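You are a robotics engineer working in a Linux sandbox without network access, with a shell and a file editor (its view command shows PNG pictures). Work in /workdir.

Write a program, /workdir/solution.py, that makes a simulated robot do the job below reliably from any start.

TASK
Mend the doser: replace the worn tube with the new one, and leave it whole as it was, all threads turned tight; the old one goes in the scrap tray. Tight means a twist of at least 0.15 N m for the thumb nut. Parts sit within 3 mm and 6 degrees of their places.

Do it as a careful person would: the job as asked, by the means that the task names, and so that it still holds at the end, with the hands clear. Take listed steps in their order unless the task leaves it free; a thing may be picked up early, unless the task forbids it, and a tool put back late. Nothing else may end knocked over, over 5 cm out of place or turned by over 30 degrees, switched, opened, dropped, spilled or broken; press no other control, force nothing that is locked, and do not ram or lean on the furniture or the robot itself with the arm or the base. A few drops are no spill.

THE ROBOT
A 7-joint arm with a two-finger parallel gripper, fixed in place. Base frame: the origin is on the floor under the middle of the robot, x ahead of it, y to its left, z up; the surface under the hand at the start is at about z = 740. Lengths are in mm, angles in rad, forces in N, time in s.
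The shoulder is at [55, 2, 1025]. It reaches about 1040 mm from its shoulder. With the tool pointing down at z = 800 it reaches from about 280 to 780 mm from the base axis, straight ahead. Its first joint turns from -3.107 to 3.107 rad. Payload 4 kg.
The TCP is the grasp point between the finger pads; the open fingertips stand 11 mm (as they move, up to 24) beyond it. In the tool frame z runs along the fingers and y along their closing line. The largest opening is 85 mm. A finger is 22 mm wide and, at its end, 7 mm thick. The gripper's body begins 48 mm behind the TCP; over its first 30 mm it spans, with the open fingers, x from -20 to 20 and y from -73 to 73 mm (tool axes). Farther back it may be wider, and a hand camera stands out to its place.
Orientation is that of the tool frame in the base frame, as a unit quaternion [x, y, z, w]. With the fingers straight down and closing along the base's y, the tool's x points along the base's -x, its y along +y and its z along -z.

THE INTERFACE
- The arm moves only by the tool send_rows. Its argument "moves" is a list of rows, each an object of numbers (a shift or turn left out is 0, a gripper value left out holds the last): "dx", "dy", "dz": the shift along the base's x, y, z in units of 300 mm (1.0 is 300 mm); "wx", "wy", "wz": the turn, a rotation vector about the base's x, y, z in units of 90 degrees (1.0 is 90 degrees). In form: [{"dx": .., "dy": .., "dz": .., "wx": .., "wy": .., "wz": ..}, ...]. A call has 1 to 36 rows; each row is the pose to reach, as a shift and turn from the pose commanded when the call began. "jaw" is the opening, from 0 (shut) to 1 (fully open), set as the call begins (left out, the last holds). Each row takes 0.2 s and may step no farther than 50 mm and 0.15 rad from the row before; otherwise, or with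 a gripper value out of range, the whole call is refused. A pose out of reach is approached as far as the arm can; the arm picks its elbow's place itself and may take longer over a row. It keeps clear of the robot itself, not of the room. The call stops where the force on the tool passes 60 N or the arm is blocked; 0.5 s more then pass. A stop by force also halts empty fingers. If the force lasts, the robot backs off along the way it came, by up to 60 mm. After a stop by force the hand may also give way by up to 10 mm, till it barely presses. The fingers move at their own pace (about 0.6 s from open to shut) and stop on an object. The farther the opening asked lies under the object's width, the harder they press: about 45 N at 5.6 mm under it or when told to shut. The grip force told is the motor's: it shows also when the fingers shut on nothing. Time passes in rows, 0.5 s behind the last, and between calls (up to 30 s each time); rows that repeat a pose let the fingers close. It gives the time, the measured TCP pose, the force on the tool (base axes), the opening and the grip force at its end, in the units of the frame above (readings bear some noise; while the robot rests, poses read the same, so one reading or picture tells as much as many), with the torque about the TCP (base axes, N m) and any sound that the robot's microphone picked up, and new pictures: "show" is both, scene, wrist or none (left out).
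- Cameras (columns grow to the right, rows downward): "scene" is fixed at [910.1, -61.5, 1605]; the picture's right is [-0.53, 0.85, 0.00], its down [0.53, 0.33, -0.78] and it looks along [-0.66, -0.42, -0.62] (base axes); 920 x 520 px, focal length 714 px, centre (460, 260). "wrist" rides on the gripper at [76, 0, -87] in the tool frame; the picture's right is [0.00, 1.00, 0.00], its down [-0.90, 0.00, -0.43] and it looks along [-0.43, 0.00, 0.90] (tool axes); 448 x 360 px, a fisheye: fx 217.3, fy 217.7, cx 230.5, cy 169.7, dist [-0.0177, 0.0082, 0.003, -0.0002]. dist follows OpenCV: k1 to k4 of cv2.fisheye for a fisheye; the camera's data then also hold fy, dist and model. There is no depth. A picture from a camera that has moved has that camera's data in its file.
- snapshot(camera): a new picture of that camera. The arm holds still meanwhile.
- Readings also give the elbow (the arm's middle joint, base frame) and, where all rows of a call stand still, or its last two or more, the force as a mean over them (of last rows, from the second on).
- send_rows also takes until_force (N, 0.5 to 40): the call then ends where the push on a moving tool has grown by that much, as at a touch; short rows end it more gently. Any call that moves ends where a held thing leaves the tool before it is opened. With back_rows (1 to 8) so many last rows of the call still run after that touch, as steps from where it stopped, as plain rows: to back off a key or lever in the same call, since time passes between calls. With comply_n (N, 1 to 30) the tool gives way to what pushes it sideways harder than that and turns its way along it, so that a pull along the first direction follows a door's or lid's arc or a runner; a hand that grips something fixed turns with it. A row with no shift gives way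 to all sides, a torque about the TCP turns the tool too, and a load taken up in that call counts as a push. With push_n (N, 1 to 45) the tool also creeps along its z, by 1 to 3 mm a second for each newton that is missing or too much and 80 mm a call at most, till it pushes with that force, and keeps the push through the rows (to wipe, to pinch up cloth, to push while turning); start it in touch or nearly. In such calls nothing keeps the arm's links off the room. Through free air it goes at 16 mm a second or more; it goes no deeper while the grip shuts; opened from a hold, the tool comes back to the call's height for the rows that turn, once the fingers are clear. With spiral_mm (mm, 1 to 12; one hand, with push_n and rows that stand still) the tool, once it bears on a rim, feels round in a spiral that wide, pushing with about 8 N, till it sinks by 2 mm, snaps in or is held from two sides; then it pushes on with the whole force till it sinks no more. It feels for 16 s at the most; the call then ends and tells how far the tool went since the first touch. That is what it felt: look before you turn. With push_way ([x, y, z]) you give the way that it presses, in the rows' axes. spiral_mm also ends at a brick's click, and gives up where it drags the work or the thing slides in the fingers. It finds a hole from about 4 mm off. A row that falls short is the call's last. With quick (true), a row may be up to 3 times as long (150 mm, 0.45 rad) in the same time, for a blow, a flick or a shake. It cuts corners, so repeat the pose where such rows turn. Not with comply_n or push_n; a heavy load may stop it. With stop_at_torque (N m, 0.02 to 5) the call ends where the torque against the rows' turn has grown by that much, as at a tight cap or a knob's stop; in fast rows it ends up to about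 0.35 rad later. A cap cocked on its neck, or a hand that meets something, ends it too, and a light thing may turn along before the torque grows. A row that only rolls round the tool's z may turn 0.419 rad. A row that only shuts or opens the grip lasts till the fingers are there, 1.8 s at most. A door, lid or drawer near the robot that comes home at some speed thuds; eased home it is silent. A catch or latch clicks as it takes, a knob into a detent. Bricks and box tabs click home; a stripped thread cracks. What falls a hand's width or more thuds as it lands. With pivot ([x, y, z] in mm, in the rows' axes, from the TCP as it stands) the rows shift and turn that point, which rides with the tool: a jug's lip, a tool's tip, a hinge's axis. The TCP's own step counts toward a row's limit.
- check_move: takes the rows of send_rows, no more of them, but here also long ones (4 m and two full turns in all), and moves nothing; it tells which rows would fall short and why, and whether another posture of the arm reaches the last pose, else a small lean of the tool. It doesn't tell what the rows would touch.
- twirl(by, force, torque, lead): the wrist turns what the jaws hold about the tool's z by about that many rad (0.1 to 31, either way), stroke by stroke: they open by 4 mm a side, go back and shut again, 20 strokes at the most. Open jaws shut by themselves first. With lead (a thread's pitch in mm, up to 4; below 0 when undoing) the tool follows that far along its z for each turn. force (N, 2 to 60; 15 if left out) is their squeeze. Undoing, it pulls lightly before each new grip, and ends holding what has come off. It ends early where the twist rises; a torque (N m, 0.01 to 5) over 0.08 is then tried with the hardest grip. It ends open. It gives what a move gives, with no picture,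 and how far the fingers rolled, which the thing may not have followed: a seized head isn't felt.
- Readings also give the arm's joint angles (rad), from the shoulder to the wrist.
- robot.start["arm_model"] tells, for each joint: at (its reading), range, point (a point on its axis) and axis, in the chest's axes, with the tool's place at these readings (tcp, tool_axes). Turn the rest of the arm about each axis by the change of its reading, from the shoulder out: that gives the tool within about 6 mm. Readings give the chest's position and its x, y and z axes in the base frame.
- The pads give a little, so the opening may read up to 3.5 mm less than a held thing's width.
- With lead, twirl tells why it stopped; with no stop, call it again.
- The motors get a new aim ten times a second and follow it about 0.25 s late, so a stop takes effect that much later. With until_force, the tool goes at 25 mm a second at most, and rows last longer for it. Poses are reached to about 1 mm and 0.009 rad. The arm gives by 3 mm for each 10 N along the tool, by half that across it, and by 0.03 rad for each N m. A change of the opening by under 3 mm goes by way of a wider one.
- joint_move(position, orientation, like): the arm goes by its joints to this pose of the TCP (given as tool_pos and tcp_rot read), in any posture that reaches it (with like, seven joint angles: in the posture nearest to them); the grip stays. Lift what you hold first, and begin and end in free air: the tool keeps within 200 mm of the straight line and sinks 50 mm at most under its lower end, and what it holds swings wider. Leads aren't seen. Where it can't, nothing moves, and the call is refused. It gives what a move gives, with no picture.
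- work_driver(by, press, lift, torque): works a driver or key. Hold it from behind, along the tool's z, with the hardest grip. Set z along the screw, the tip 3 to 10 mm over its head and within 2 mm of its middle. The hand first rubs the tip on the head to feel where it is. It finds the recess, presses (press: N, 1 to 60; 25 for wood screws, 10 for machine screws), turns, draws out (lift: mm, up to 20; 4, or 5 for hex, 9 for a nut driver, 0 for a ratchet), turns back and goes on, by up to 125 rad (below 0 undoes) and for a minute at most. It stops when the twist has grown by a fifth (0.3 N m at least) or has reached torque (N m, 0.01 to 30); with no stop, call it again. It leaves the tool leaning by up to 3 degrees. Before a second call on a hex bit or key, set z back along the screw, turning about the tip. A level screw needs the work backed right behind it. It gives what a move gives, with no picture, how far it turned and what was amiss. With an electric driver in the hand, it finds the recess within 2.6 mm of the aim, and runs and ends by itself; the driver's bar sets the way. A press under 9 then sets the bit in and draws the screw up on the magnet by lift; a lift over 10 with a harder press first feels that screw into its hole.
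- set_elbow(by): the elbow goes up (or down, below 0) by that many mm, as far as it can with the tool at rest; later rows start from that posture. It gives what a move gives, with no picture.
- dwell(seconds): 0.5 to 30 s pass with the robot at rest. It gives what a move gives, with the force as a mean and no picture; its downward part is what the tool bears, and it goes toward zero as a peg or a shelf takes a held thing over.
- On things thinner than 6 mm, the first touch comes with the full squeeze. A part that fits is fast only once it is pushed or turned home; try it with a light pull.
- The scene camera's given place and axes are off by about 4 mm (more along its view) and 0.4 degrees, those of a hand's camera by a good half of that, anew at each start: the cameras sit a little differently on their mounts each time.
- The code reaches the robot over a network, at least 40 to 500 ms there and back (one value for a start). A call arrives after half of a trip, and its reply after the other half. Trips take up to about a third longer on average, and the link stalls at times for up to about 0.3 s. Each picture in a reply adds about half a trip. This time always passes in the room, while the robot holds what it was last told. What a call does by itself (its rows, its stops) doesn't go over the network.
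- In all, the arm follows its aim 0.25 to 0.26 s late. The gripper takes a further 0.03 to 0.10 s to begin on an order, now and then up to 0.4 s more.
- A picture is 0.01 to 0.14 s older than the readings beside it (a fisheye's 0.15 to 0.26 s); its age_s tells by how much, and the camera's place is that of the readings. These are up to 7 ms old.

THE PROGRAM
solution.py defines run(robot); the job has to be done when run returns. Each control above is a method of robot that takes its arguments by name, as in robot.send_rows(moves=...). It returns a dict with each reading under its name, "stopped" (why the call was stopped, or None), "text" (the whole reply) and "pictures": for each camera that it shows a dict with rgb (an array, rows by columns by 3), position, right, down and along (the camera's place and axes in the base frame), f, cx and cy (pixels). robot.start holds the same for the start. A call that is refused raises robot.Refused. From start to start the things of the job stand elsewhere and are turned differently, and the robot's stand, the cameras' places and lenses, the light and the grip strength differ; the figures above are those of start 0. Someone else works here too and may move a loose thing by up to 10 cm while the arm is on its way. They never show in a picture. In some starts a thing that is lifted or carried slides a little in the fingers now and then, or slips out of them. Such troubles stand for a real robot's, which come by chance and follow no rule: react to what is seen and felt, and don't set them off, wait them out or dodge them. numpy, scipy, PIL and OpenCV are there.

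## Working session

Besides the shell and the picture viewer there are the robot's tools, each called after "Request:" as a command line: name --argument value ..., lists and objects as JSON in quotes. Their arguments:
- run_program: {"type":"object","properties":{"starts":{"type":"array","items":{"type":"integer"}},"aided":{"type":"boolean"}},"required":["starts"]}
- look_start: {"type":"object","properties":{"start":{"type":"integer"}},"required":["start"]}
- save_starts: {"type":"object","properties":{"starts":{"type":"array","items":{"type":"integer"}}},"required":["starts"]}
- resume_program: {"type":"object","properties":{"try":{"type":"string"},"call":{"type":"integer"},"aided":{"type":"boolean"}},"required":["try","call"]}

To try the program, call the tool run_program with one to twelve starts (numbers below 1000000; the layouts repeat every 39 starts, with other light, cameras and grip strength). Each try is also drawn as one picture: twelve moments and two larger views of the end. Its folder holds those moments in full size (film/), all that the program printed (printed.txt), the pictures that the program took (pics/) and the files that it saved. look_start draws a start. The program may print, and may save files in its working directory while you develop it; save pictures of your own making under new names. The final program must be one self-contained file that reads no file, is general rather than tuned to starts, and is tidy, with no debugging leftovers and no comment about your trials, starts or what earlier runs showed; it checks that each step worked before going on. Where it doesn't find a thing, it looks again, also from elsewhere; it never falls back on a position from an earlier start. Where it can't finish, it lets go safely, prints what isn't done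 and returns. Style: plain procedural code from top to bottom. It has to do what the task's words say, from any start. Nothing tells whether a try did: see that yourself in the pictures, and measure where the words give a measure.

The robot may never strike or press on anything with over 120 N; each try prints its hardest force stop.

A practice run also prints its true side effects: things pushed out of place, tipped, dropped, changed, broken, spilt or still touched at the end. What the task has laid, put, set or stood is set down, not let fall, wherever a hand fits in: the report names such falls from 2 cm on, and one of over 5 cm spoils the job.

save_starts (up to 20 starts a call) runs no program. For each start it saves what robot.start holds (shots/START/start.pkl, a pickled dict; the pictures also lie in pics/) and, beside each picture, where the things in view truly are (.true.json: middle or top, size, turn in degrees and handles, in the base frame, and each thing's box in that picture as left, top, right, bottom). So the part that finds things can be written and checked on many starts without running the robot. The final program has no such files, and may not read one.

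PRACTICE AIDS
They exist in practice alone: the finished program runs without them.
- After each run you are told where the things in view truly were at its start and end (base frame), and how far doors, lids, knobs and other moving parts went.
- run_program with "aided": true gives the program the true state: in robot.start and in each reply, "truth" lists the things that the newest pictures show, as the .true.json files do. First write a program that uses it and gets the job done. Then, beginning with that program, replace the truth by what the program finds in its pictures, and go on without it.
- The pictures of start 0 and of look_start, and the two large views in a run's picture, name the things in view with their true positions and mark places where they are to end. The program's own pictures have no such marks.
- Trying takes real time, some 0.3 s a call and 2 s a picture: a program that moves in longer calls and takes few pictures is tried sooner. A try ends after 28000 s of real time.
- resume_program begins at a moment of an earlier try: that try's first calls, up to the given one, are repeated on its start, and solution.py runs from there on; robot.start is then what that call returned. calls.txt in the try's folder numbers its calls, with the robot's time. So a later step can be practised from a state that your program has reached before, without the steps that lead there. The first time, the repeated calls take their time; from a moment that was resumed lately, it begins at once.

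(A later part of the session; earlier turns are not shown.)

```bash
cd /workdir && ls && cat build.sh && wc -l m*.py x_dev.py && cat m0_head.py m1_geom.py
```

```text
bak
base.py
build.sh
cal012.pkl
dev.py
dr.py
drop.py
e1.py
e2.py
e3.py
e4.py
e5.py
e6.py
ed.py
ep.pkl
ep.py
ep018.pkl
ep020.pkl
fin.py
grips.sh
ins.py
ins2.py
lg.sh
lq.sh
m0_head.py
m1_geom.py
m2_cam.py
m3_arm.py
m4_find.py
m5_job.py
mont.py
mounts012.pkl
o0.txt
o1.txt
pics
pr.sh
r.py
rel.py
res0.pkl
res1.pkl
runs
shots
sm.sh
solution.py
start0
t.py
t1.py
t10.py
t11.py
t12.py
t13.py
t14.py
t2.py
t3.py
t4.py
t5.py
t6.py
t7.py
t8.py
t9.py
tf.py
tmap.py
tp.py
ts.py
v
vis.py
x_dev.py
#!/bin/bash
cd /workdir
if [ "$1" = final ]; then cat m[0-9]_*.py | grep -v '# DEV$' > solution.py
else cat m[0-9]_*.py x_dev.py $2 > solution.py; fi
python3 -c "import ast;ast.parse(open('solution.py').read())" && wc -l solution.py
   29 m0_head.py
  227 m1_geom.py
  178 m2_cam.py
  154 m3_arm.py
  363 m4_find.py
  442 m5_job.py
   11 mont.py
   81 x_dev.py
 1485 total
"""Mend the doser: open it, swap the worn tube for the new one and close it again.

Lengths are in mm, angles in rad, and poses are 4 x 4 matrices in the base frame.
"""

import itertools

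import cv2
import numpy as np
from scipy import ndimage
from scipy.spatial.transform import Rotation

TABLE = 740.0
CARRY = TABLE + 110                # a foot or fingertip at this height clears all but the leaflet
LOOKOUT = TABLE + 300              # the hand at this height clears the leaflet too
TIGHT = 0.25                       # N m, safely over the twist that the task asks for
PITCH = 1.0
THREAD = 6.0                       # a nut that rests on its thread stands this far above its seat
NUT_STROKE = 1.8                   # the wrist starts this far from its middle for a stroke on a nut
WRIST_RANGE = 2.25                 # beyond this turn of the wrist the elbow swings out
MOUNT_ERROR = (2.5, 2.5, 3.5, 0.005, 0.005, 0.005)
WOOD_TONE = np.array([0.15, 0.25, 5.3], np.float32)
UP = np.array([0.0, 0.0, 1.0])
PADS = np.array([0.0, 0.0, 20.0])  # where the nearly shut fingers grip, in the tool frame
LEANS = (-0.66, 0.91)              # how far the hand can lean over the table: camera down, camera up

state = {}


# ---------------------------------------------------------------- frames


def wrap(angle):
    return (angle + np.pi) % (2 * np.pi) - np.pi


def unit(v):
    return v / (np.linalg.norm(v, axis=-1, keepdims=True) + 1e-12)


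def frame(position=(0, 0, 0), turn=(0, 0, 0)):
    """A 4 x 4 pose from a position and a rotation vector."""
    pose = np.eye(4)
    pose[:3, :3] = Rotation.from_rotvec(turn).as_matrix()
    pose[:3, 3] = position
    return pose


def level(position, yaw=0.0):
    return frame(position, (0, 0, yaw))


def downward(position, yaw):
    """The tool pointing straight down, its camera on the side of yaw."""
    return level(position, yaw) @ frame(turn=(np.pi, 0, 0))


def shifted(pose, by):
    return frame(by) @ pose


def raised(pose, by):
    return shifted(pose, (0, 0, by))


def turned(pose, turn, about=None):
    about = pose[:3, 3] if about is None else about
    return frame(about, turn) @ frame(-about) @ pose


def place(pose, points):
    return np.asarray(points, float) @ pose[:3, :3].T + pose[:3, 3]


def yaw_of(pose):
    return np.arctan2(pose[1, 0], pose[0, 0])


def tilt_of(pose):
    return np.arccos(np.clip(pose[2, 2], -1, 1))


def turn_between(first, second):
    return Rotation.from_matrix(second[:3, :3] @ first[:3, :3].T).as_rotvec()


def gap(first, second):
    """The level distance between two poses."""
    return np.linalg.norm(first[:2, 3] - second[:2, 3])


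def heading(angle):
    return np.array([np.cos(angle), np.sin(angle), 0.0])


# ---------------------------------------------------------------- shapes


def ring(radius, x=0.0, start=0.0, end=2 * np.pi):
    angles = np.linspace(start, end, max(12, int(radius * abs(end - start) / 1.5)))
    return np.stack([x + radius * np.cos(angles), radius * np.sin(angles)], 1)


def box(x0, x1, y0, y1):
    return np.array([[x0, y0], [x1, y0], [x1, y1], [x0, y1], [x0, y0]], float)


def horseshoe(outer, inner, leg):
    return np.vstack([[[outer, -leg]], ring(outer, end=np.pi), [[-outer, -leg], [-inner, -leg]],
                      ring(inner, start=np.pi, end=0), [[inner, -leg], [outer, -leg]]])


def solid(*prisms):
    """Edge samples, and maps of the bottom and top, of prisms (outline, bottom, top, rounding).

    An outline runs anticlockwise round matter and clockwise round a hole.
    """
    samples = []
    bottoms, tops = np.full((400, 400), 1e3), np.full((400, 400), -1e3)
    for outline, bottom, top, rounding in prisms:
        for a, b in zip(outline, outline[1:]):
            count = int(np.ceil(np.linalg.norm(b - a) / 2.5))
            along = unit(b - a)
            samples += [[*(a + (b - a) * (k + 0.5) / count), along[1], -along[0], bottom, top, rounding]
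                        for k in range(count)]
        if cv2.contourArea(outline.astype(np.float32), oriented=True) > 1:
            inside = cv2.fillPoly(np.zeros((400, 400), np.uint8), [np.round(outline * 2 + 200).astype(np.int32)], 1) > 0
            bottoms[inside], tops[inside] = np.minimum(bottoms[inside], bottom), np.maximum(tops[inside], top)
    return {"samples": np.array(samples), "bottoms": bottoms, "tops": tops}


def cells_of(points):
    """Where points in a shape's frame lie in its maps."""
    cells = np.clip(np.round(points[..., :2] * 2 + 200).astype(int), 0, 399)
    return cells[..., 1], cells[..., 0]


def visible_edges(shape, eye):
    """Points, tangents and outward normals of the edges seen from eye, in the shape's frame."""
    x, y, nx, ny, bottom, top, rounding = shape["samples"].T
    normal = np.stack([nx, ny, 0 * nx], 1)
    tangent = np.cross(UP, normal)
    upper, lower = np.stack([x, y, top], 1), np.stack([x, y, bottom], 1)
    view = unit(eye - upper)
    facing = (view * normal).sum(1) > 0
    side = unit(np.cross(tangent, view))
    side *= np.sign((side * normal).sum(1))[:, None]
    wall = np.abs(side[:, 2]) * (top - bottom) / np.linalg.norm(eye - upper, axis=1)
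    above = (eye[2] > (bottom + top) / 2)[:, None]
    near, far = np.where(above, upper, lower), np.where(above, lower, upper)
    outline = np.where(facing[:, None], far, near) + side * rounding[:, None]
    crease = facing & (wall > 0.02) & (rounding == 0)
    flanks = np.flatnonzero((facing[1:] != facing[:-1]) & ((normal[1:] * normal[:-1]).sum(1) > 0.9))
    flanks = np.array([(x[k], y[k], z, *UP, *normal[k]) for k in flanks
                       for z in np.arange(bottom[k] + 1, top[k], 2)]).reshape(-1, 9)
    points, tangent, side = np.hsplit(np.vstack([np.hstack([outline, tangent, side]),
                                                 np.hstack([near, tangent, side])[crease], flanks]), 3)
    starts = points + unit(side * (1, 1, 0))
    rays = starts[:, None] + unit(eye - points)[:, None] * np.arange(1, 70, 2)[:, None]
    cells, heights = cells_of(rays[:, 1:]), np.stack([rays[:, 1:, 2], rays[:, :-1, 2]])
    seen = ~((shape["tops"][cells] > heights.min(0)) & (shape["bottoms"][cells] < heights.max(0))).any(1)
    return points[seen], tangent[seen], side[seen]


def moved(prisms, x=0.0, y=0.0, z=0.0):
    return [(outline + (x, y), bottom + z, top + z, rounding) for outline, bottom, top, rounding in prisms]


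# A part's origin is the middle of its foot; the doser's is on the table under the rotor's shaft,
# with x through the studs and y towards the bend of the tube.
BODY = [(box(-71.6, 71.6, -73.4, 55.4), 4, 47.2, 2.5), (horseshoe(45.9, 41.7, 39.7), 51, 74, 0)]
NUT = [(ring(12.3), 5.6, 18, 0), (ring(6.4), 0, 5.6, 0)] + [(ring(3.8)[::-1], z, z, 0) for z in (0, 18)]
ROLLER = [(ring(12.2), 15.8, 19, 0), (ring(8.5), 0, 15.8, 0)] + [(ring(3.5)[::-1], z, z, 0) for z in (0, 19)]
KNOB = [(ring(9.6), 11, 23, 0)]
PLATE = [(box(-73, 73, -46, 46), 0, 4, 0)] + [(ring(3.5, x)[::-1], 3, 3, 0) for x in (60, -60)]
BRIDGE = [(box(-49, 49, -5.85, 5.85), 0.5, 22, 0)]
LOOP = moved([(horseshoe(35.4, 35.4, 51), 4.5, 4.5, 3.3)], y=58)
RIM = [(box(-74, 74, -94, 94), 22, 24, 0)]
WALLS = ([(box(x - 2, x + 2, -95, 95), 0, 25, 0) for x in (-73, 73)]
         + [(box(-75, 75, y - 2, y + 2), 0, 25, 0) for y in (-93, 93)])
POSTS = [(ring(7, x), 51, 74, 0) for x in (60, -60)]
STUDS = [(ring(3, x), 74, 88, 0) for x in (60, -60)]
ROTOR = [(box(-7, 7, -7, 7), 50, 70, 0)] + [(ring(2.5, x), 53, 70, 0) for x in (21, -21)]

# Bounds on redness, yellowness and brightness, relative to the table's wood.
BLACK = ((-0.45, -0.55, -3.0), (0.06, 0.0, -0.3))
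GREY = ((-0.37, -0.45, -0.6), (-0.09, -0.1, 0.25))
WHITE = ((-0.32, -0.38, -0.15), (-0.03, -0.07, 0.9))
BROWN = ((-0.12, -0.08, -1.2), (0.2, 0.35, 0.05))
ORANGE = ((0.06, 0.0, -1.2), (0.9, 1.3, 0.35))
RED = ((0.3, -0.4, -1.3), (1.3, 0.05, -0.1))

# For each kind of thing: its shape and some points of known colour. For the parts: the width that is gripped,
# the opening to approach with, the TCP's height over the foot, the depth of the seat, the tilt of one that lies
# on its side and the sideways shifts that free one that catches.
KINDS = {
    "doser": {"prisms": BODY + POSTS, "colour": GREY,
              "spots": [(x, y, 50) for x in (-64, 64) for y in (-65, -35, 30, 45)]},
    "tray": {"prisms": RIM, "colour": RED, "spots": [(x, y, 10) for x, y in ring(45)]},
    "nut": {"prisms": NUT, "colour": BLACK, "spots": [(x, y, 18) for x, y in ring(8)],
            "width": 24.5, "opening": 40, "hold": 27.5, "depth": 10, "lying": 1.57},
    "roller": {"prisms": ROLLER, "colour": ORANGE, "spots": [(x, y, 19) for x, y in ring(8)],
               "width": 24.5, "opening": 31.5, "hold": 31, "depth": 18, "lying": 1.35, "eases": (1.1, 1.1)},
    "cover": {"prisms": KNOB + PLATE, "colour": BLACK, "spots": [(x, y, 23) for x, y in ring(5)],
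              "width": 20, "opening": 40, "hold": 31.5, "depth": 14},
    "tube": {"prisms": BRIDGE + LOOP, "colour": WHITE, "spots": [(x, 0, 22) for x in range(-40, 41, 8)],
             "width": 12, "opening": 28, "hold": 29.5, "depth": 24, "eases": (1.3, -2.6)},
}
THINGS = {
    "doser": dict(KINDS["doser"], kind="doser"),
    "scrap tray": dict(KINDS["tray"], kind="tray"),
    "first nut": dict(KINDS["nut"], kind="nut", seat=(60, 0, 78)),
    "second nut": dict(KINDS["nut"], kind="nut", seat=(-60, 0, 78)),
    "cover": dict(KINDS["cover"], kind="cover", seat=(0, 0, 74)),
    "first roller": dict(KINDS["roller"], kind="roller", seat=(21, 0, 53)),
    "second roller": dict(KINDS["roller"], kind="roller", seat=(-21, 0, 53)),
    "worn tube": dict(KINDS["tube"], kind="tube", seat=(0, -58, 50), colour=BROWN),
    "new tube": dict(KINDS["tube"], kind="tube", seat=(0, -58, 50)),
}
NUTS, ROLLERS = ("first nut", "second nut"), ("first roller", "second roller")
ROUND = NUTS + ROLLERS


def shape_of(name, whole=False):
    """A thing's shape; unless whole, only what shows well. The doser's includes the parts that are on it now."""
    prisms = list(THINGS[name]["prisms"])
    if name == "scrap tray" and whole:
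        prisms = WALLS
    if name == "doser":
        prisms += STUDS + ROTOR if whole else []
        for part in sorted(state["fitted"]):
            prisms += moved(KNOB if part == "cover" and not whole else THINGS[part]["prisms"], *THINGS[part]["seat"])
    return solid(*prisms)


def corners(name):
    return np.array([(x, y, z) for outline, bottom, top, _ in THINGS[name]["prisms"]
                     for x, y in outline for z in (bottom, top)])


def underside(name, pose):
    return place(pose, corners(name))[:, 2].min()


def mismatch(name, first, second):
    """How far apart a thing's corners are at two poses. A round part's spin doesn't count."""
    points = np.outer((0, 18), UP) if name in ROUND else corners(name)
    return np.linalg.norm(place(first, points) - place(second, points), axis=1).max()


def stood(name, point, tilt, toward):
    """A round part resting on a point, with its top tilted toward a bearing."""
    pose = level(point, toward) @ frame(turn=(0, tilt, 0)) @ frame((0, 0, -10))
    return raised(pose, point[2] - underside(name, pose))
```

```bash
cd /workdir && cat m2_cam.py m3_arm.py
```

```text
# ---------------------------------------------------------------- pictures


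def fingertip(opening):
    """How far the fingertips stand beyond the TCP."""
    return np.interp(opening, (0, 25, 40, 60, 85), (24.2, 23.7, 22.4, 19.0, 11.0))


def camera_pose(view, mount=None):
    """Where a picture was taken from, with the hand camera's mounting error taken out."""
    if view["opening"] is None:
        return view["given"]
    mount = state["mount"] if mount is None else mount
    return view["given"] @ frame(mount[:3], mount[3:])


def project(view, points, mount=None):
    camera = camera_pose(view, mount)
    v = (points - camera[:3, 3]) @ camera[:3, :3]
    if view.get("model") == "fisheye":
        radius = np.hypot(v[..., 0], v[..., 1]) + 1e-9
        angle = np.arctan2(radius, v[..., 2])
        scale = angle * np.polyval([*view["dist"][::-1], 1], angle ** 2) / radius
    else:
        scale = 1 / np.maximum(v[..., 2], 1)
    return np.stack([view["cx"] + view["f"] * scale * v[..., 0],
                     view["cy"] + view.get("fy", view["f"]) * scale * v[..., 1]], -1) - 0.5


def sample(image, pixels, how=cv2.INTER_LINEAR):
    return cv2.remap(image, np.clip(pixels, -9, 9999).astype(np.float32), None, how)


def finger_blocks(opening):
    """The corners of the gripper's convex pieces, in the tool frame."""
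    half, tip = opening / 2, fingertip(opening)
    pieces = [[(11, half, tip), (11, half + 7.5, tip), (11, half, tip - 38), (11, half + 7.5, tip - 38)],
              [(8, half + 7, tip - 2), (8, half + 14, tip - 4), (8, half + 16, tip - 38), (8, half + 7, tip - 38)],
              [(19, half - 1, tip - 39), (15, half + 32, tip - 34), (20, 5, -58), (20, 73, -48)],
              [(38, 0, -60), (38, 70, -60), (38, 0, -85), (38, 70, -85), (0, 0, -48), (0, 70, -48)]]
    return [np.array([(sx * x, sy * y, z) for x, y, z in piece for sx in (1, -1)], float)
            for piece in pieces for sy in (1, -1)]


def given_pose(picture):
    return np.vstack([np.column_stack([picture[k] for k in ("right", "down", "along", "position")]), (0, 0, 0, 1)])


def make_view(picture, tool=None, opening=None):
    """A picture with its pose, its tones and a mask of the pixels that show the room."""
    view = dict(picture, tool=tool, opening=opening, given=given_pose(picture))
    view["colour"] = np.asarray(picture["rgb"], np.float32)
    clear = np.zeros(view["colour"].shape[:2], np.uint8)
    clear[2:-2, 2:-2] = 1
    if opening is not None:
        rows, columns = np.indices(clear.shape)
        clear[np.hypot(columns - view["cx"], rows - view["cy"]) > 1.05 * view["f"]] = 0
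        clear[rows > view["cy"] + 0.58 * view["f"]] = 0
        for block in finger_blocks(opening):
            hull = cv2.convexHull(np.round(project(view, place(tool, block))).astype(np.int32))
            cv2.fillConvexPoly(clear, hull, 0)
        margin = 5 if state["mount"].any() else 17
        clear = cv2.erode(clear, np.ones((margin, margin), np.uint8))
    view["clear"] = clear
    smooth = cv2.GaussianBlur(view["colour"], (0, 0), 0.8) + 8
    red, green, blue = np.log(smooth).transpose(2, 0, 1)
    tone = np.dstack([red - green, green - blue, green])
    warm = (clear > 0) & (red > green) & (red - green < 0.4) & (red - blue > 0.12) & (green > np.log(80))
    tone -= np.median(tone[warm], axis=0) if warm.sum() > 2000 else WOOD_TONE
    # Where red is overexposed, only the yellowness tells orange from wood.
    tone[..., 0] = np.where(smooth[..., 0] > 250, tone[..., :2].max(2), tone[..., 0])
    view["tone"] = tone
    return view


def tone_at(view, points):
    """Redness, yellowness and brightness at some points, as logs relative to the table's wood."""
    pixels = project(view, points)[None]
    seen = sample(view["clear"], pixels, cv2.INTER_NEAREST)[0] > 0
    return np.median(sample(view["tone"], pixels)[0][seen], axis=0) if seen.any() else np.full(3, np.nan)


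def match_edges(view, shape, pose, reach, mount):
    """For each visible edge point, the strongest change of colour within reach pixels across it."""
    eye = place(np.linalg.inv(pose), camera_pose(view, mount)[:3, 3])
    points, tangent, _ = visible_edges(shape, eye)
    pixels = project(view, place(pose, points), mount)
    along = unit(project(view, place(pose, points + 0.1 * tangent), mount) - pixels)
    across = along[:, ::-1] * (1, -1)
    steps = np.arange(-reach - 1.5, reach + 1.6, 0.5)
    lines = pixels[:, None] + across[:, None] * steps[:, None]
    colours = sum(sample(view["colour"], lines + along[:, None] * k, cv2.INTER_CUBIC) for k in (-1, 0, 1)) / 3
    slope = np.linalg.norm(colours[:, 2:] - colours[:, :-2], axis=2)
    before, middle, after = slope[:, :-2], slope[:, 1:-1], slope[:, 2:]
    clear = sample(view["clear"], lines[:, 2:-2], cv2.INTER_NEAREST) > 0
    peaks = middle * ((middle >= before) & (middle > after) & (middle > 5) & clear)
    best = (np.arange(len(points)), np.argmax(peaks * np.exp(-(steps[2:-2] / reach) ** 2), axis=1))
    bend = np.minimum(before[best] - 2 * middle[best] + after[best], -1e-6)
    offset = steps[2:-2][best[1]] + np.clip(0.25 * (before[best] - after[best]) / bend, -0.5, 0.5)
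    keep = clear[:, clear.shape[1] // 2]
    weight = np.minimum(peaks[best] / 20, 1)
    return points[keep], (pixels + across * offset[:, None])[keep], across[keep], weight[keep]


def fit(views, shape, guess, freedom, reaches=(5, 3, 2, 2), calibrate=False):
    """Move a shape from guess till its edges lie on the pictures' edges.

    freedom holds the expected errors of the guess (three shifts and three turns).
    With calibrate the hand camera's mount is fitted too. Gives the pose and the share of edges found.
    """
    scale = np.array([*freedom, *(MOUNT_ERROR if calibrate else np.zeros(6))])
    values = np.concatenate([np.zeros(6), state["mount"]])
    free = np.flatnonzero(scale)

    def posed(v):
        return shifted(turned(guess, v[3:6]), v[:3])

    def misses(v):
        pose = posed(v)
        return np.concatenate([((project(view, place(pose, points), v[6:]) - found) * across).sum(1)
                               for view, (points, found, across, _) in zip(views, matches)])

    for reach in reaches:
        matches = [match_edges(view, shape, posed(values), reach, values[6:]) for view in views]
        strength = np.concatenate([match[3] for match in matches])
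        if len(strength) < 12:
            return guess, 0.0
        for _ in range(3):
            miss = misses(values)
            slopes = np.stack([(misses(values + 0.01 * scale * (np.arange(12) == k)) - miss) / 0.01
                               for k in free], 1)
            weighted = slopes.T * strength / (1 + (miss / (0.25 * reach)) ** 2)
            values[free] -= scale[free] * np.linalg.solve(weighted @ slopes + np.eye(len(free)),
                                                          weighted @ miss + values[free] / scale[free])
    if calibrate:
        state["mount"] = values[6:]
    return posed(values), np.mean((np.abs(misses(values)) < 0.8) & (strength > 0))


def level_grid(centre, radius, cell, height):
    steps = np.arange(-radius, radius + cell / 2, cell)
    x, y = np.meshgrid(centre[0] + steps, centre[1] + steps)
    return np.dstack([x, y, np.full_like(x, height)])


def candidates(view, shape, centre, radius, yaws, count=4):
    """Level poses round centre at which the shape's upper edges agree best with the picture's edges."""
    cell = np.clip(np.linalg.norm(camera_pose(view)[:3, 3] - centre) / view["f"] * 1.5, 1.5, 3.0)
    samples = shape["samples"]
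    half = int(np.hypot(samples[:, 0], samples[:, 1]).max() / cell) + 3
    layers = []
    for top in np.unique(samples[:, 5]):
        grid = level_grid(centre, radius + half * cell, cell, centre[2] + top)
        pixels = project(view, grid)
        flat = sample(view["colour"], pixels)
        dx, dy = cv2.Sobel(flat, -1, 1, 0, scale=1 / 8), cv2.Sobel(flat, -1, 0, 1, scale=1 / 8)
        tensor = cv2.GaussianBlur(np.dstack([(dx * dx - dy * dy).sum(2), 2 * (dx * dy).sum(2),
                                             (dx * dx + dy * dy).sum(2)]), (0, 0), 0.8)
        clear = sample(view["clear"], pixels, cv2.INTER_NEAREST)[..., None]
        layers.append((samples[samples[:, 5] == top], clear * tensor[..., :2] / (tensor[..., 2:] + 60)))
    best, best_yaw = -np.inf, 0.0
    for yaw in yaws:
        score = 0
        for part, edges in layers:
            normal = (part[:, 2] + 1j * part[:, 3]) * np.exp(1j * yaw)
            point = ((part[:, 0] + 1j * part[:, 1]) * np.exp(1j * yaw) + normal * part[:, 6]) / cell
            template = np.zeros((2 * half + 1, 2 * half + 1, 2), np.float32)
            np.add.at(template, (np.round(point.imag + half).astype(int), np.round(point.real + half).astype(int)),
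                      np.stack([(normal ** 2).real, (normal ** 2).imag], 1))
            score = score + cv2.matchTemplate(edges, template, cv2.TM_CCORR) / len(samples)
        best_yaw, best = np.where(score > best, yaw, best_yaw), np.maximum(best, score)
    rows, columns = np.nonzero((best == ndimage.maximum_filter(best, 9)) & (best > 0.1))
    order = np.argsort(-best[rows, columns])[:count]
    state["scores"] = best[rows, columns][order]  # DEV
    return [level((*grid[r + half, c + half, :2], centre[2]), best_yaw[r, c])
            for r, c in zip(rows[order], columns[order])]


# ---------------------------------------------------------------- the arm


def note(reply, commanded=None):
    """Keep a reply's readings and the tool's aim: the commanded pose if that is known, trimmed by the readings."""
    state["reading"] = reply
    state["tool"] = tool = frame(reply["tool_pos"], Rotation.from_quat(reply["tcp_rot"]).as_rotvec())
    if commanded is None:
        state["aim"], state["steps"] = tool, 1
    elif np.linalg.norm(reply["contact_force"]) < 3 and np.linalg.norm((tool - commanded)[:3, 3]) < 4:
        state["steps"] = min(state["steps"] + 1, 6)
        state["aim"] = between(commanded, tool, 1 / state["steps"])
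    else:
        state["aim"] = commanded
    return reply


def opening():
    return state["reading"]["gripper_width"]


def holds():
    return opening() > 8 and state["reading"]["grasp_force"] > 15


def follow(poses, **options):
    """Send the tool through poses, one row each. Tells whether it went all the way."""
    for first in range(0, len(poses), 36):
        aim, chunk = state["aim"], poses[first:first + 36]
        rows = [dict(zip(("dx", "dy", "dz", "wx", "wy", "wz"),
                         map(float, [*(pose - aim)[:3, 3] / 300, *turn_between(aim, pose) / (np.pi / 2)])))
                for pose in chunk]
        reply = state["robot"].send_rows(moves=rows, **options)
        if note(reply, None if reply["stopped"] else chunk[-1])["stopped"]:
            return False
    return True


def between(first, second, share):
    return shifted(turned(first, turn_between(first, second) * share), (second - first)[:3, 3] * share)


def line(start, goal, step):
    """Poses that take the fingertips straight from start to goal."""
    start, goal = start @ frame(PADS), goal @ frame(PADS)
    count = int(np.ceil(max(np.linalg.norm((goal - start)[:3, 3]) / step,
                            np.linalg.norm(turn_between(start, goal)) / 0.12, 1)))
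    return [between(start, goal, k / count) @ frame(-PADS) for k in range(1, count + 1)]


def slide(goal, step=20, rest=0, **options):
    """Go straight to goal. Tells whether the tool got there; after a touch its aim stays on that line."""
    start = state["aim"]
    arrived = follow(line(start, goal, step) + [goal] * rest, **options)
    if not arrived and "until_force" in options:
        way, gone = (goal - start)[:3, 3], (state["tool"] - start)[:3, 3]
        state["aim"], state["steps"] = between(start, goal, gone @ way / max(way @ way, 1)), 4
    return arrived


def set_jaw(width):
    follow([state["aim"]], jaw=width / 85)


def bearing(point):
    return np.arctan2(point[1] - state["shoulder"][1], point[0] - state["shoulder"][0])


def wrist_turn(pose):
    """About the last joint's angle at this tool pose."""
    return wrap(yaw_of(pose) - bearing(pose[:3, 3]))


def overreach(pose):
    return np.linalg.norm(place(pose, (0, 0, -state["hand"])) - state["shoulder"]) - state["span"]


def reachable(pose, slack=3.0):
    """The pose, leant outward about the fingertips as far as it takes to come within reach."""
    axis, tips = np.cross(heading(bearing(pose[:3, 3])), UP), place(pose, PADS)
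    for lean in np.arange(0, 1.0, 0.002):
        leant = turned(pose, axis * lean, tips)
        if overreach(leant) < -slack:
            break
    return leant


def untilted(pose):
    """Split a tool pose into its yaw and its lean from straight down."""
    axis = np.cross(-UP, pose[:3, 2])
    lean = unit(axis) * np.arctan2(np.linalg.norm(axis), -pose[2, 2])
    return yaw_of(turned(pose, -lean)), lean


def swing(start, goal):
    """Poses from start to goal that turn the wrist the way its range allows."""
    (yaw, lean), (goal_yaw, goal_lean) = untilted(start), untilted(goal)
    here, there = bearing(start[:3, 3]), bearing(goal[:3, 3])
    joint = state["reading"]["joint angles"][6]
    turn = wrap(goal_yaw - there) - joint - wrap(yaw - here - joint) + wrap(there - here)
    shift = (goal - start)[:3, 3]
    count = int(np.ceil(max(np.linalg.norm(shift) / 35, (abs(turn) + np.linalg.norm(goal_lean - lean)) / 0.13, 1)))
    return [turned(downward(start[:3, 3] + shift * s, yaw + turn * s), lean + (goal_lean - lean) * s)
            for s in np.arange(1, count + 1) / count]


def lowest(tool):
    """The height of the lowest point of the fingers, and of what they hold, at a tool pose."""
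    fingers = place(tool, np.vstack(finger_blocks(opening())[:2]))[:, 2].min()
    return min(fingers, underside(state["held"], tool @ state["grip"])) if state["held"] else fingers


def travel(goal, height=CARRY):
    """Go up, across and down to goal, and come to rest there."""
    aim = state["aim"]
    start, end = (reachable(raised(pose, max(0, height - lowest(pose)))) for pose in (aim, goal))
    goal = reachable(goal)
    arrived = follow(line(aim, start, 25) + swing(start, end) + line(end, goal, 25) + [goal])
    if not arrived and not state["held"]:
        raise RuntimeError("the arm was stopped on its way: " + state["reading"]["stopped"])
    return arrived


def lower(height, step, force=3):
    """Go straight down to a height, or till something is touched."""
    slide(raised(state["aim"], height - state["aim"][2, 3]), step, until_force=force)


def feel(goal, step):
    """Go gently to goal, and on past what only brushes the tool. Tells whether it got there."""
    for _ in range(4):
        start = state["aim"]
        if slide(goal, step, until_force=3):
            return True
        if np.linalg.norm((state["aim"] - start)[:3, 3]) < 1.5 or state["held"] and not holds():
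            break
    return False


def raise_elbow():
    """Get above everything and bring the arm into its plain elbow-up posture."""
    slide(raised(state["aim"], LOOKOUT + 60 - state["aim"][2, 3]), step=35)
    joints, position = state["reading"]["joint angles"], state["aim"][:3, 3]
    if abs(joints[2]) > 0.3:
        turn = np.clip(joints[6], -1.75, 1.75)
        goal = downward(position, bearing(position) + turn)
        try:
            note(state["robot"].joint_move(position=position.tolist(),
                                           orientation=Rotation.from_matrix(goal[:3, :3]).as_quat().tolist(),
                                           like=[float(bearing(position)), 0.2, 0, 1.5, 0, 1.45, float(turn)]))
        except state["robot"].Refused:
            print("The arm keeps the posture that it started in.")
```

```bash
cd /workdir && cat m4_find.py
```

```text
# ---------------------------------------------------------------- finding things


def look(camera="wrist"):
    """Take a picture. The hand camera's place tells the tool's pose more finely than the readings do."""
    picture = state["robot"].snapshot(camera=camera)["pictures"][camera]
    if camera == "scene":
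        return make_view(picture)
    state["pictures"] += 1
    measured = np.linalg.inv(given_pose(picture)) @ state["tool"]
    state["tool in camera"] = between(state.get("tool in camera", measured), measured, 1 / state["pictures"])
    tool = given_pose(picture) @ state["tool in camera"]
    log("     aim", (state["aim"] - tool)[:3, 3].round(1), (1000 * turn_between(tool, state["aim"])).round())  # DEV
    state["aim"] = shifted(state["aim"], np.clip((tool - state["aim"])[:3, 3], -1.5, 1.5) * 0.6)
    return make_view(picture, tool, opening())


def has_colour(view, name, pose):
    low, high = THINGS[name]["colour"]
    tone = tone_at(view, place(pose, THINGS[name]["spots"]))
    return np.all((tone > low) & (tone < high))


def confirm(views, name, guess, freedom=None, reaches=(5, 3, 2, 2)):
    """The thing's pose close to guess and the share of its edges that show; no share if its colour is wrong."""
    may_lean = THINGS[name]["kind"] == "tube" or name == "cover" and name in state["strayed"]
    pose = None
    if freedom is None and may_lean and camera_pose(views[0])[2, 3] < LOOKOUT:
        pose, share = fit(views, shape_of(name), guess, (4, 4, 3, 0.02, 0.02, 0.1), reaches)
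    if pose is None or underside(name, pose) < TABLE - 1.5:
        pose, share = fit(views, shape_of(name), guess, freedom or (4, 4, 0, 0, 0, 0.1), reaches)
    trace_fit(views, name, guess, pose, share)  # DEV
    return pose, share * any(has_colour(view, name, pose) for view in views)


def likeliest(results):
    return max(results, key=lambda result: result[1], default=(None, 0))


def search(view, name, centre, radius):
    """The pose of a large thing that lies level within radius of centre, or None."""
    yaws = np.radians(np.arange(0, 180 if name in ("scrap tray", "cover") else 360, 6))
    pose, share = likeliest(confirm([view], name, guess)
                            for guess in candidates(view, shape_of(name), centre, radius, yaws, 12)
                            if has_colour(view, name, guess) and within_table(guess))
    if share < (0.45 if name in ("doser", "cover", "scrap tray") else 0.66):
        return None
    if name == "cover" and pose[:3, 0] @ state["poses"][name][:3, 0] < 0:
        pose = turned(pose, UP * np.pi)
    return pose


def on_table(point):
    return np.array([point[0], point[1], TABLE])


def scene_middle(view):
    return view["position"] + view["along"] * (TABLE - view["position"][2]) / view["along"][2]


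def survey(point):
    """Three pictures from high above a point, with the hand camera turned to all sides."""
    if not state["held"]:
        set_jaw(85)
    out = bearing(point)
    distance = np.clip(np.linalg.norm((point - state["shoulder"])[:2]), 380, 570)
    position = on_table(state["shoulder"]) + heading(out) * distance + UP * (LOOKOUT - TABLE)
    side = 1.75 if state["reading"]["joint angles"][6] > 0 else -1.75
    views = []
    for turn in (side, 0, -side):
        travel(downward(position, out + turn), LOOKOUT - 20)
        views.append(look())
    return views


def search_table(name):
    """Look for a thing on the whole table: with the scene camera, then with the hand from several places."""
    scene = look("scene")
    middle = scene_middle(scene)
    pose = search(scene, name, middle, 600)
    aside = np.cross(UP, heading(bearing(middle)))
    for shift in (0, 280, -280):
        if pose is None:
            for view in survey(middle + aside * shift) + [look("scene")]:
                pose = search(view, name, middle + aside * shift, 550) if pose is None else pose
    if pose is None:
        raise RuntimeError(f"the {name} is nowhere to be seen")
    return pose


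def calibrate():
    """Find the doser, and with it the hand camera's true mount, from all round. Gives the pictures."""
    doser = search_table("doser")
    for _ in range(3):
        high = survey(doser[:3, 3])
        found = [pose for view in high[::-1] if (pose := search(view, "doser", doser[:3, 3], 140)) is not None]
        if not found:
            doser = search_table("doser")
            continue
        doser, near = found[0], []
        side = 1.75 if state["reading"]["joint angles"][6] > 0 else -1.75
        for turn, height in ((side, 135), (0, 135), (-side, 135)):
            travel(downward(doser[:3, 3] + UP * height, bearing(doser[:3, 3]) + turn))
            near.append(look())
        shape = shape_of("doser")
        doser, _ = fit(high + near, shape, doser, (5, 5, 0, 0, 0, 0.1), (10, 8, 6, 4, 3, 2, 2), calibrate=True)
        shares = [fit([view], shape, doser, (0.1, 0.1, 0, 0, 0, 0), (2,))[1] for view in high + near]
        log("calibrated", state["mount"].round(4), np.round(shares, 2))  # DEV
        if min(shares[3:]) > 0.5 and np.median(shares[:3]) > 0.4:
            state["poses"]["doser"] = doser
            return high + near
        state["mount"] = np.zeros(6)
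    raise RuntimeError("the pictures of the doser do not agree")


def see(view, name):
    """Update a thing's pose from a picture; it may have been moved. Tells whether it shows."""
    known, small = state["poses"][name], name in (*ROUND, "cover")
    enough, sure = (0.45, 0.5) if "seat" not in THINGS[name] else (0.62, 0.82)
    if name in (*state["strayed"], "worn tube"):
        enough = min(enough, 0.5)
    results = [confirm([view], name, known)]
    if results[0][1] < sure:
        results += [confirm([view], name, shifted(known, heading(way) * 4 + UP * lift))
                    for way in range(6) for lift in ((0, 4) if THINGS[name]["kind"] == "tube" else (0,))]
    if likeliest(results)[1] < sure and not small and (pose := search(view, name, known[:3, 3], 150)) is not None:
        results.append(confirm([view], name, pose))
    pose, share = likeliest(results)
    if share > enough:
        state["poses"][name] = pose
    return share > enough


def seat_of(name):
    return state["poses"]["doser"] @ frame(THINGS[name]["seat"])


def side_views(name, point):
    """Two near pictures of a place, from the sides where the hand has most room and a free view."""
    def hindrance(tool):
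        sight = np.linspace(point + UP * 10, (tool @ np.linalg.inv(state["tool in camera"]))[:3, 3], 40)
        return tool[2, 3] + 3 * overlap(known, sight).max()

    known = skyline(name, 12, clutter=False)
    tools = [clear_above(name, downward((*point[:2], CARRY + 20) + heading(yaw) * 20, yaw))
             for yaw in bearing(point) + np.linspace(-2.1, 2.1, 4)]
    views = []
    for tool in sorted(tools, key=hindrance)[:2]:
        travel(tool, CARRY if views else LOOKOUT - 20)
        views.append(look())
    return views


def patches(views, name):
    """Places on the table or the doser where the pictures agree on a patch of a part's colour, the likeliest first."""
    low, high = THINGS[name]["colour"]
    masks = [view["clear"] * (1 + np.all((view["tone"] > low) & (view["tone"] < high), axis=2).astype(np.uint8))
             for view in views]
    known, found = skyline(name, 4, clutter=False), []
    for floor, radius in ((0, 540), (50, 75), (70, 75), (78, 75)):
        grid = level_grid(state["poses"]["doser"][:3, 3], radius, 3, TABLE + floor + 12)
        seen = np.array([sample(mask, project(view, grid), cv2.INTER_NEAREST) for view, mask in zip(views, masks)])
        hits = (seen == 2).sum(0)
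        agreed = (hits >= 2) * (hits / np.maximum((seen > 0).sum(0), 1)) ** 2
        score = ndimage.gaussian_filter(agreed, 2) - ndimage.gaussian_filter(agreed, 7)
        for cell in zip(*np.nonzero((score == ndimage.maximum_filter(score, 7)) & (score > 0.2))):
            spot = level(grid[cell] - UP * 12)
            if within_table(spot) and not overlap(known, grid[cell][None]).any():
                clutter = clutter_at(spot)
                doubt = (150 + gap(spot, state["poses"][name])) * (1 + 0.3 * (clutter > 0) + (clutter > 30))
                found.append((score[cell] / doubt, spot[:3, 3]))
    log("patches", [(round(150 * float(s), 2), p.round().tolist()) for s, p in sorted(found, key=lambda r: -r[0])[:3]])  # DEV
    return [point for _, point in sorted(found, key=lambda result: -result[0])]


def best_stance(views, name, point):
    """How a round part lies near a point: upright, on its head, on its side or askew. Gives its pose and a score."""
    points = [near for near in patches(views, name) if np.linalg.norm(near[:2] - point[:2]) < 25]
    known, core = skyline(name, 0, clutter=False), corners(name) * 0.6 + UP * 5
    pegs = [raised(seat_of(twin), THREAD * (name in NUTS)) for twin in (NUTS if name in NUTS else ROLLERS)
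            if twin not in state["fitted"] and gap(seat_of(twin), level(point)) < 30]
    results = [confirm(views, name, raised(peg, lift), (1, 1, 3, 0.05, 0.05, 0)) for peg in pegs for lift in (0, 4)]
    if likeliest(results)[1] > 0.62:
        return likeliest(results)[0], 1
    for start in points[:3] + [point]:
        tilts, freedom = [THINGS[name]["lying"]], (4, 4, 1, 0.02, 0.02, 0.3)
        if gap(level(start), state["poses"]["doser"]) < 100:
            tilts, freedom = tilts + [0.7, 2.3], (4, 4, 6, 0.1, 0.1, 0.3)
        elif clutter_at(level(start)):
            freedom = (4, 4, 4, 0.05, 0.05, 0.3)
        for tilt, way in [(0, 0), (np.pi, 0), *itertools.product(tilts, np.radians(np.arange(0, 360, 30)))]:
            pose, share = confirm(views, name, stood(name, start, tilt, way), freedom, (7, 5, 3, 2, 2))
            sunk = np.mean(overlap(known, place(pose, core)) > 0) + 0.1 * max(TABLE - 1 - underside(name, pose), 0)
            # Seen from above, an upright part has the fewest edges, so its share comes cheapest.
            results.append((pose, share - 0.5 * sunk - 0.06 * (tilt_of(pose) < 0.6)))
    return likeliest(results)


def find_round(name, centres):
    """The pose of a stray nut or roller, or None. The longer the search lasts, the poorer a view of it will do."""
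    visited, results = [], []
    for centre, enough in zip(centres, (0.62, 0.56, 0.5)):
        points = [point for point in patches(survey(centre) + [look("scene")], name)
                  if all(np.linalg.norm(point - old) > 12 for old in visited)]
        for point in points[:6]:
            if likeliest(results)[1] < 0.68:
                visited.append(point)
                results.append(best_stance(side_views(name, point), name, point))
        if likeliest(results)[1] > enough:
            return likeliest(results)[0]
    return None


def flat_guesses(views, name, centre):
    """Poses at which the cover or a tube may lie near centre, the plain ones first."""
    leans = [np.zeros(3)] + [heading(way) * tilt for tilt in (0.3, 0.6) for way in np.radians(np.arange(0, 360, 45))]
    middles = centre + np.outer((20, 50, 80), UP)
    yield seat_of(name)
    for view in views:
        if (pose := search(view, name, centre, 260)) is not None:
            yield pose
    if name == "cover":
        # The clear plate barely shows against the doser, but its knob does.
        shape = solid(*KNOB)
        knob, _ = likeliest(fit(views, shape, guess, (5, 5, 15, 0, 0, 0), (9, 5, 3, 2, 2)) for middle in middles
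                            for view in views for guess in candidates(view, shape, middle, 200, [0], 12)
                            if has_colour(view, name, guess))
        for lean, yaw in itertools.product(leans * (knob is not None), np.radians(np.arange(-90, 90, 12))):
            yield turned(turned(knob, UP * (yaw_of(state["poses"][name]) + yaw)), lean, place(knob, UP * 20))
    for lean, middle in itertools.product(leans, middles):
        leant = dict(views[1], given=turned(views[1]["given"], -lean, middle))
        if (pose := search(leant, name, middle, 110)) is not None:
            yield turned(pose, lean, middle)


def find_flat(views, name, centre):
    """The pose of the cover or a tube near centre: on the table, in its seat or leaning on something; or None."""
    known, samples = skyline(name, 0, clutter=False), shape_of(name)["samples"]
    waist = np.column_stack([samples[:, :2], samples[:, 4:6].mean(1)])
    results = []
    for guess in flat_guesses(views, name, centre):
        pose, share = confirm(views, name, guess, (5, 5, 10, 0.15, 0.15, 0.1), (9, 6, 4, 3, 2, 2))
        sunk = np.mean(overlap(known, place(pose, waist)) > 3)
        results.append((pose, share - sunk - 0.3 * (clutter_at(pose) > 200)))
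        if results[-1][1] > 0.74:
            break
    pose, share = likeliest(results)
    log("   FLAT %.2f" % share, pose[:3, 3].round(), "tilt %.0f" % np.degrees(tilt_of(pose)), _true(name, pose))  # DEV
    return pose if share > 0.57 else None


def find_again(name):
    """Look from above for a thing that is not where it was: round that place first, then to both sides."""
    last = on_table(state["poses"][name][:3, 3])
    centres = last + np.outer((0, 220, -220), np.cross(UP, heading(bearing(last))))
    pose = find_round(name, centres) if name in ROUND else None
    for centre in centres:
        if pose is None and THINGS[name]["kind"] in ("cover", "tube"):
            pose = find_flat(survey(centre), name, last)
    if pose is None and name in (*ROUND, "cover"):
        raise RuntimeError(f"the {name} is nowhere to be seen")
    state["poses"][name] = search_table(name) if pose is None else pose
    state["strayed"].add(name)


# ---------------------------------------------------------------- room on the table


def surfaces(view):
    """For each pixel: 0 where the room is hidden, 1 for wood, 2 for a tray's strong colour and 3 for the rest."""
    red, yellow, bright = view["tone"].transpose(2, 0, 1)
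    wood = (np.abs(red) < 0.1) & (np.abs(yellow) < 0.13) & (red + yellow > -0.15) & (bright > -0.6)
    tray = (red > 0.3) | (red + yellow < -0.9)
    red, green, blue = cv2.GaussianBlur(view["colour"], (0, 0), 0.8).transpose(2, 0, 1)
    overexposed_wood = (red > 245) & (green > 215) & (green > blue + 10)
    return view["clear"] * np.select([wood | overexposed_wood, tray], [1, 2], 3).astype(np.uint8)


def map_table(views, scenes):
    """Keep the table's outline and, for a grid round the doser, the rough height of things and the bare room."""
    doser = state["poses"]["doser"]
    for height in (0, 30, 60, 95):
        grid = level_grid(doser[:3, 3], 540, 6, TABLE + height)
        seen = np.array([sample(surfaces(view), project(view, grid), cv2.INTER_NEAREST) for view in views + scenes])
        wood, tray, rest = ((seen[:len(views)] == kind).sum(0) for kind in (1, 2, 3))
        if height == 0:
            covered = np.where(wood + tray + rest, wood <= tray + rest, (seen != 1).all(0))
            heights, on_tray = 4.0 * covered, tray > wood + rest
        else:
            heights[(rest >= 2) & (wood + tray == 0) & ~on_tray] = height + 10
    state["room"] = ndimage.distance_transform_edt(np.pad(heights == 0, 1))[1:-1, 1:-1] * 6
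    heights[(np.abs(place(np.linalg.inv(doser), grid)[..., :2] + (0, 9)) < (97, 90)).all(2)] = 0
    heights[covered & (ndimage.uniform_filter(1.0 * (covered & (heights > 100)), 13) > 0.25)] = LOOKOUT - TABLE - 30
    state["grid"], state["heights"] = grid[..., :2], ndimage.maximum_filter(heights, 3)
    state["table"] = cv2.convexHull(state["grid"][state["room"] > 12].astype(np.float32))


def clutter_at(pose):
    cell = (pose[:2, 3] - state["grid"][0, 0]) / 6
    return sample(state["heights"], cell[None, None], cv2.INTER_NEAREST)[0, 0]


def within_table(pose):
    return "table" not in state or cv2.pointPolygonTest(state["table"], tuple(pose[:2, 3]), True) > -25


def skyline(but, margin, clutter=True):
    """The top of all that stands on the table but one part, widened by a margin, in cells of 2 mm."""
    grid = level_grid(state["grid"].mean((0, 1)), 540, 2, TABLE)
    tops = TABLE + clutter * state["heights"].repeat(3, 0).repeat(3, 1)[1:-1, 1:-1]
    for name, pose in state["poses"].items():
        if name not in (but, *state["fitted"]):
            cells = cells_of(place(np.linalg.inv(pose), grid))
            tops = np.maximum(tops, pose[2, 3] + shape_of(name, whole=True)["tops"][cells])
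    return ndimage.maximum_filter(tops, margin + 1)


def hand_points(width):
    """Points all over the gripper and its camera, in the tool frame."""
    fittings = [np.array([(x, y, z) for x in xs for y in (-15, 15) for z in (-80, -115)]) for xs in ((40, 96), (-62, -38))]
    shares = np.linspace(0, 0.5, 4)[:, None, None, None]
    points = [(block[:, None] * shares + block * (1 - shares)).reshape(-1, 3) for block in finger_blocks(width) + fittings]
    return np.unique(np.round(np.vstack(points) / 2), axis=0) * 2


def overlap(tops, points):
    """How deep each of these points lies under a skyline."""
    cells = np.clip(np.round((points[:, :2] - state["grid"][0, 0]) / 2).astype(int), 0, len(tops) - 1)
    return np.maximum(tops[cells[:, 1], cells[:, 0]] - points[:, 2], 0)


def clear_above(name, tool):
    """A tool pose over a part, raised till the hand clears all other things."""
    return raised(tool, overlap(skyline(name, 10) + 8, place(reachable(tool), hand_points(opening()))).max())


def footprint(name, pose):
    """The middle and radius of a circle round a thing."""
    middle, radius = cv2.minEnclosingCircle(place(pose, corners(name))[:, :2].astype(np.float32))
    return np.array(middle), radius


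def free_spots(name, least=-20):
    """Bare places with room for a part and for the hand, the best and nearest to the doser first."""
    grid, middle = state["grid"], state["grid"].mean((0, 1))
    size = footprint(name, np.eye(4))[1]
    spare = state["room"] - max(size + 10, 62)
    circles = [footprint(other, pose) for other, pose in state["poses"].items() if other != name]
    if name != "cover" and "cover" in state["fitted"]:
        circles += [footprint("cover", level(kept)) for kept in free_spots("cover")[:1]]
    for centre, radius in circles + state["taken"]:
        spare = np.minimum(spare, np.linalg.norm(grid - centre, axis=2) - radius - size - 20)
    spare = np.minimum(spare, np.linalg.norm(grid - state["poses"]["doser"][:2, 3], axis=2) - 140)
    distance = np.linalg.norm(grid - state["shoulder"][:2], axis=2)
    spare[(distance < 340) | (distance > state["span"] - 50)] = -np.inf
    for share in np.linspace(0.4, 1, 13):
        cells = np.round((grid - middle) * share / 6).astype(int) + len(grid) // 2
        spare -= 10 * (state["heights"][cells[..., 1], cells[..., 0]] > 60)
    merit = np.minimum(spare, 25) + 3 * np.minimum(spare, 0) - 0.15 * np.linalg.norm(grid - middle, axis=2)
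    log("spot", name, grid.reshape(-1, 2)[merit.argmax()].round(), "spare", round(spare.flat[merit.argmax()]))  # DEV
    return [on_table(spot) for spot in grid[spare > least][np.argsort(-merit[spare > least])]]
```

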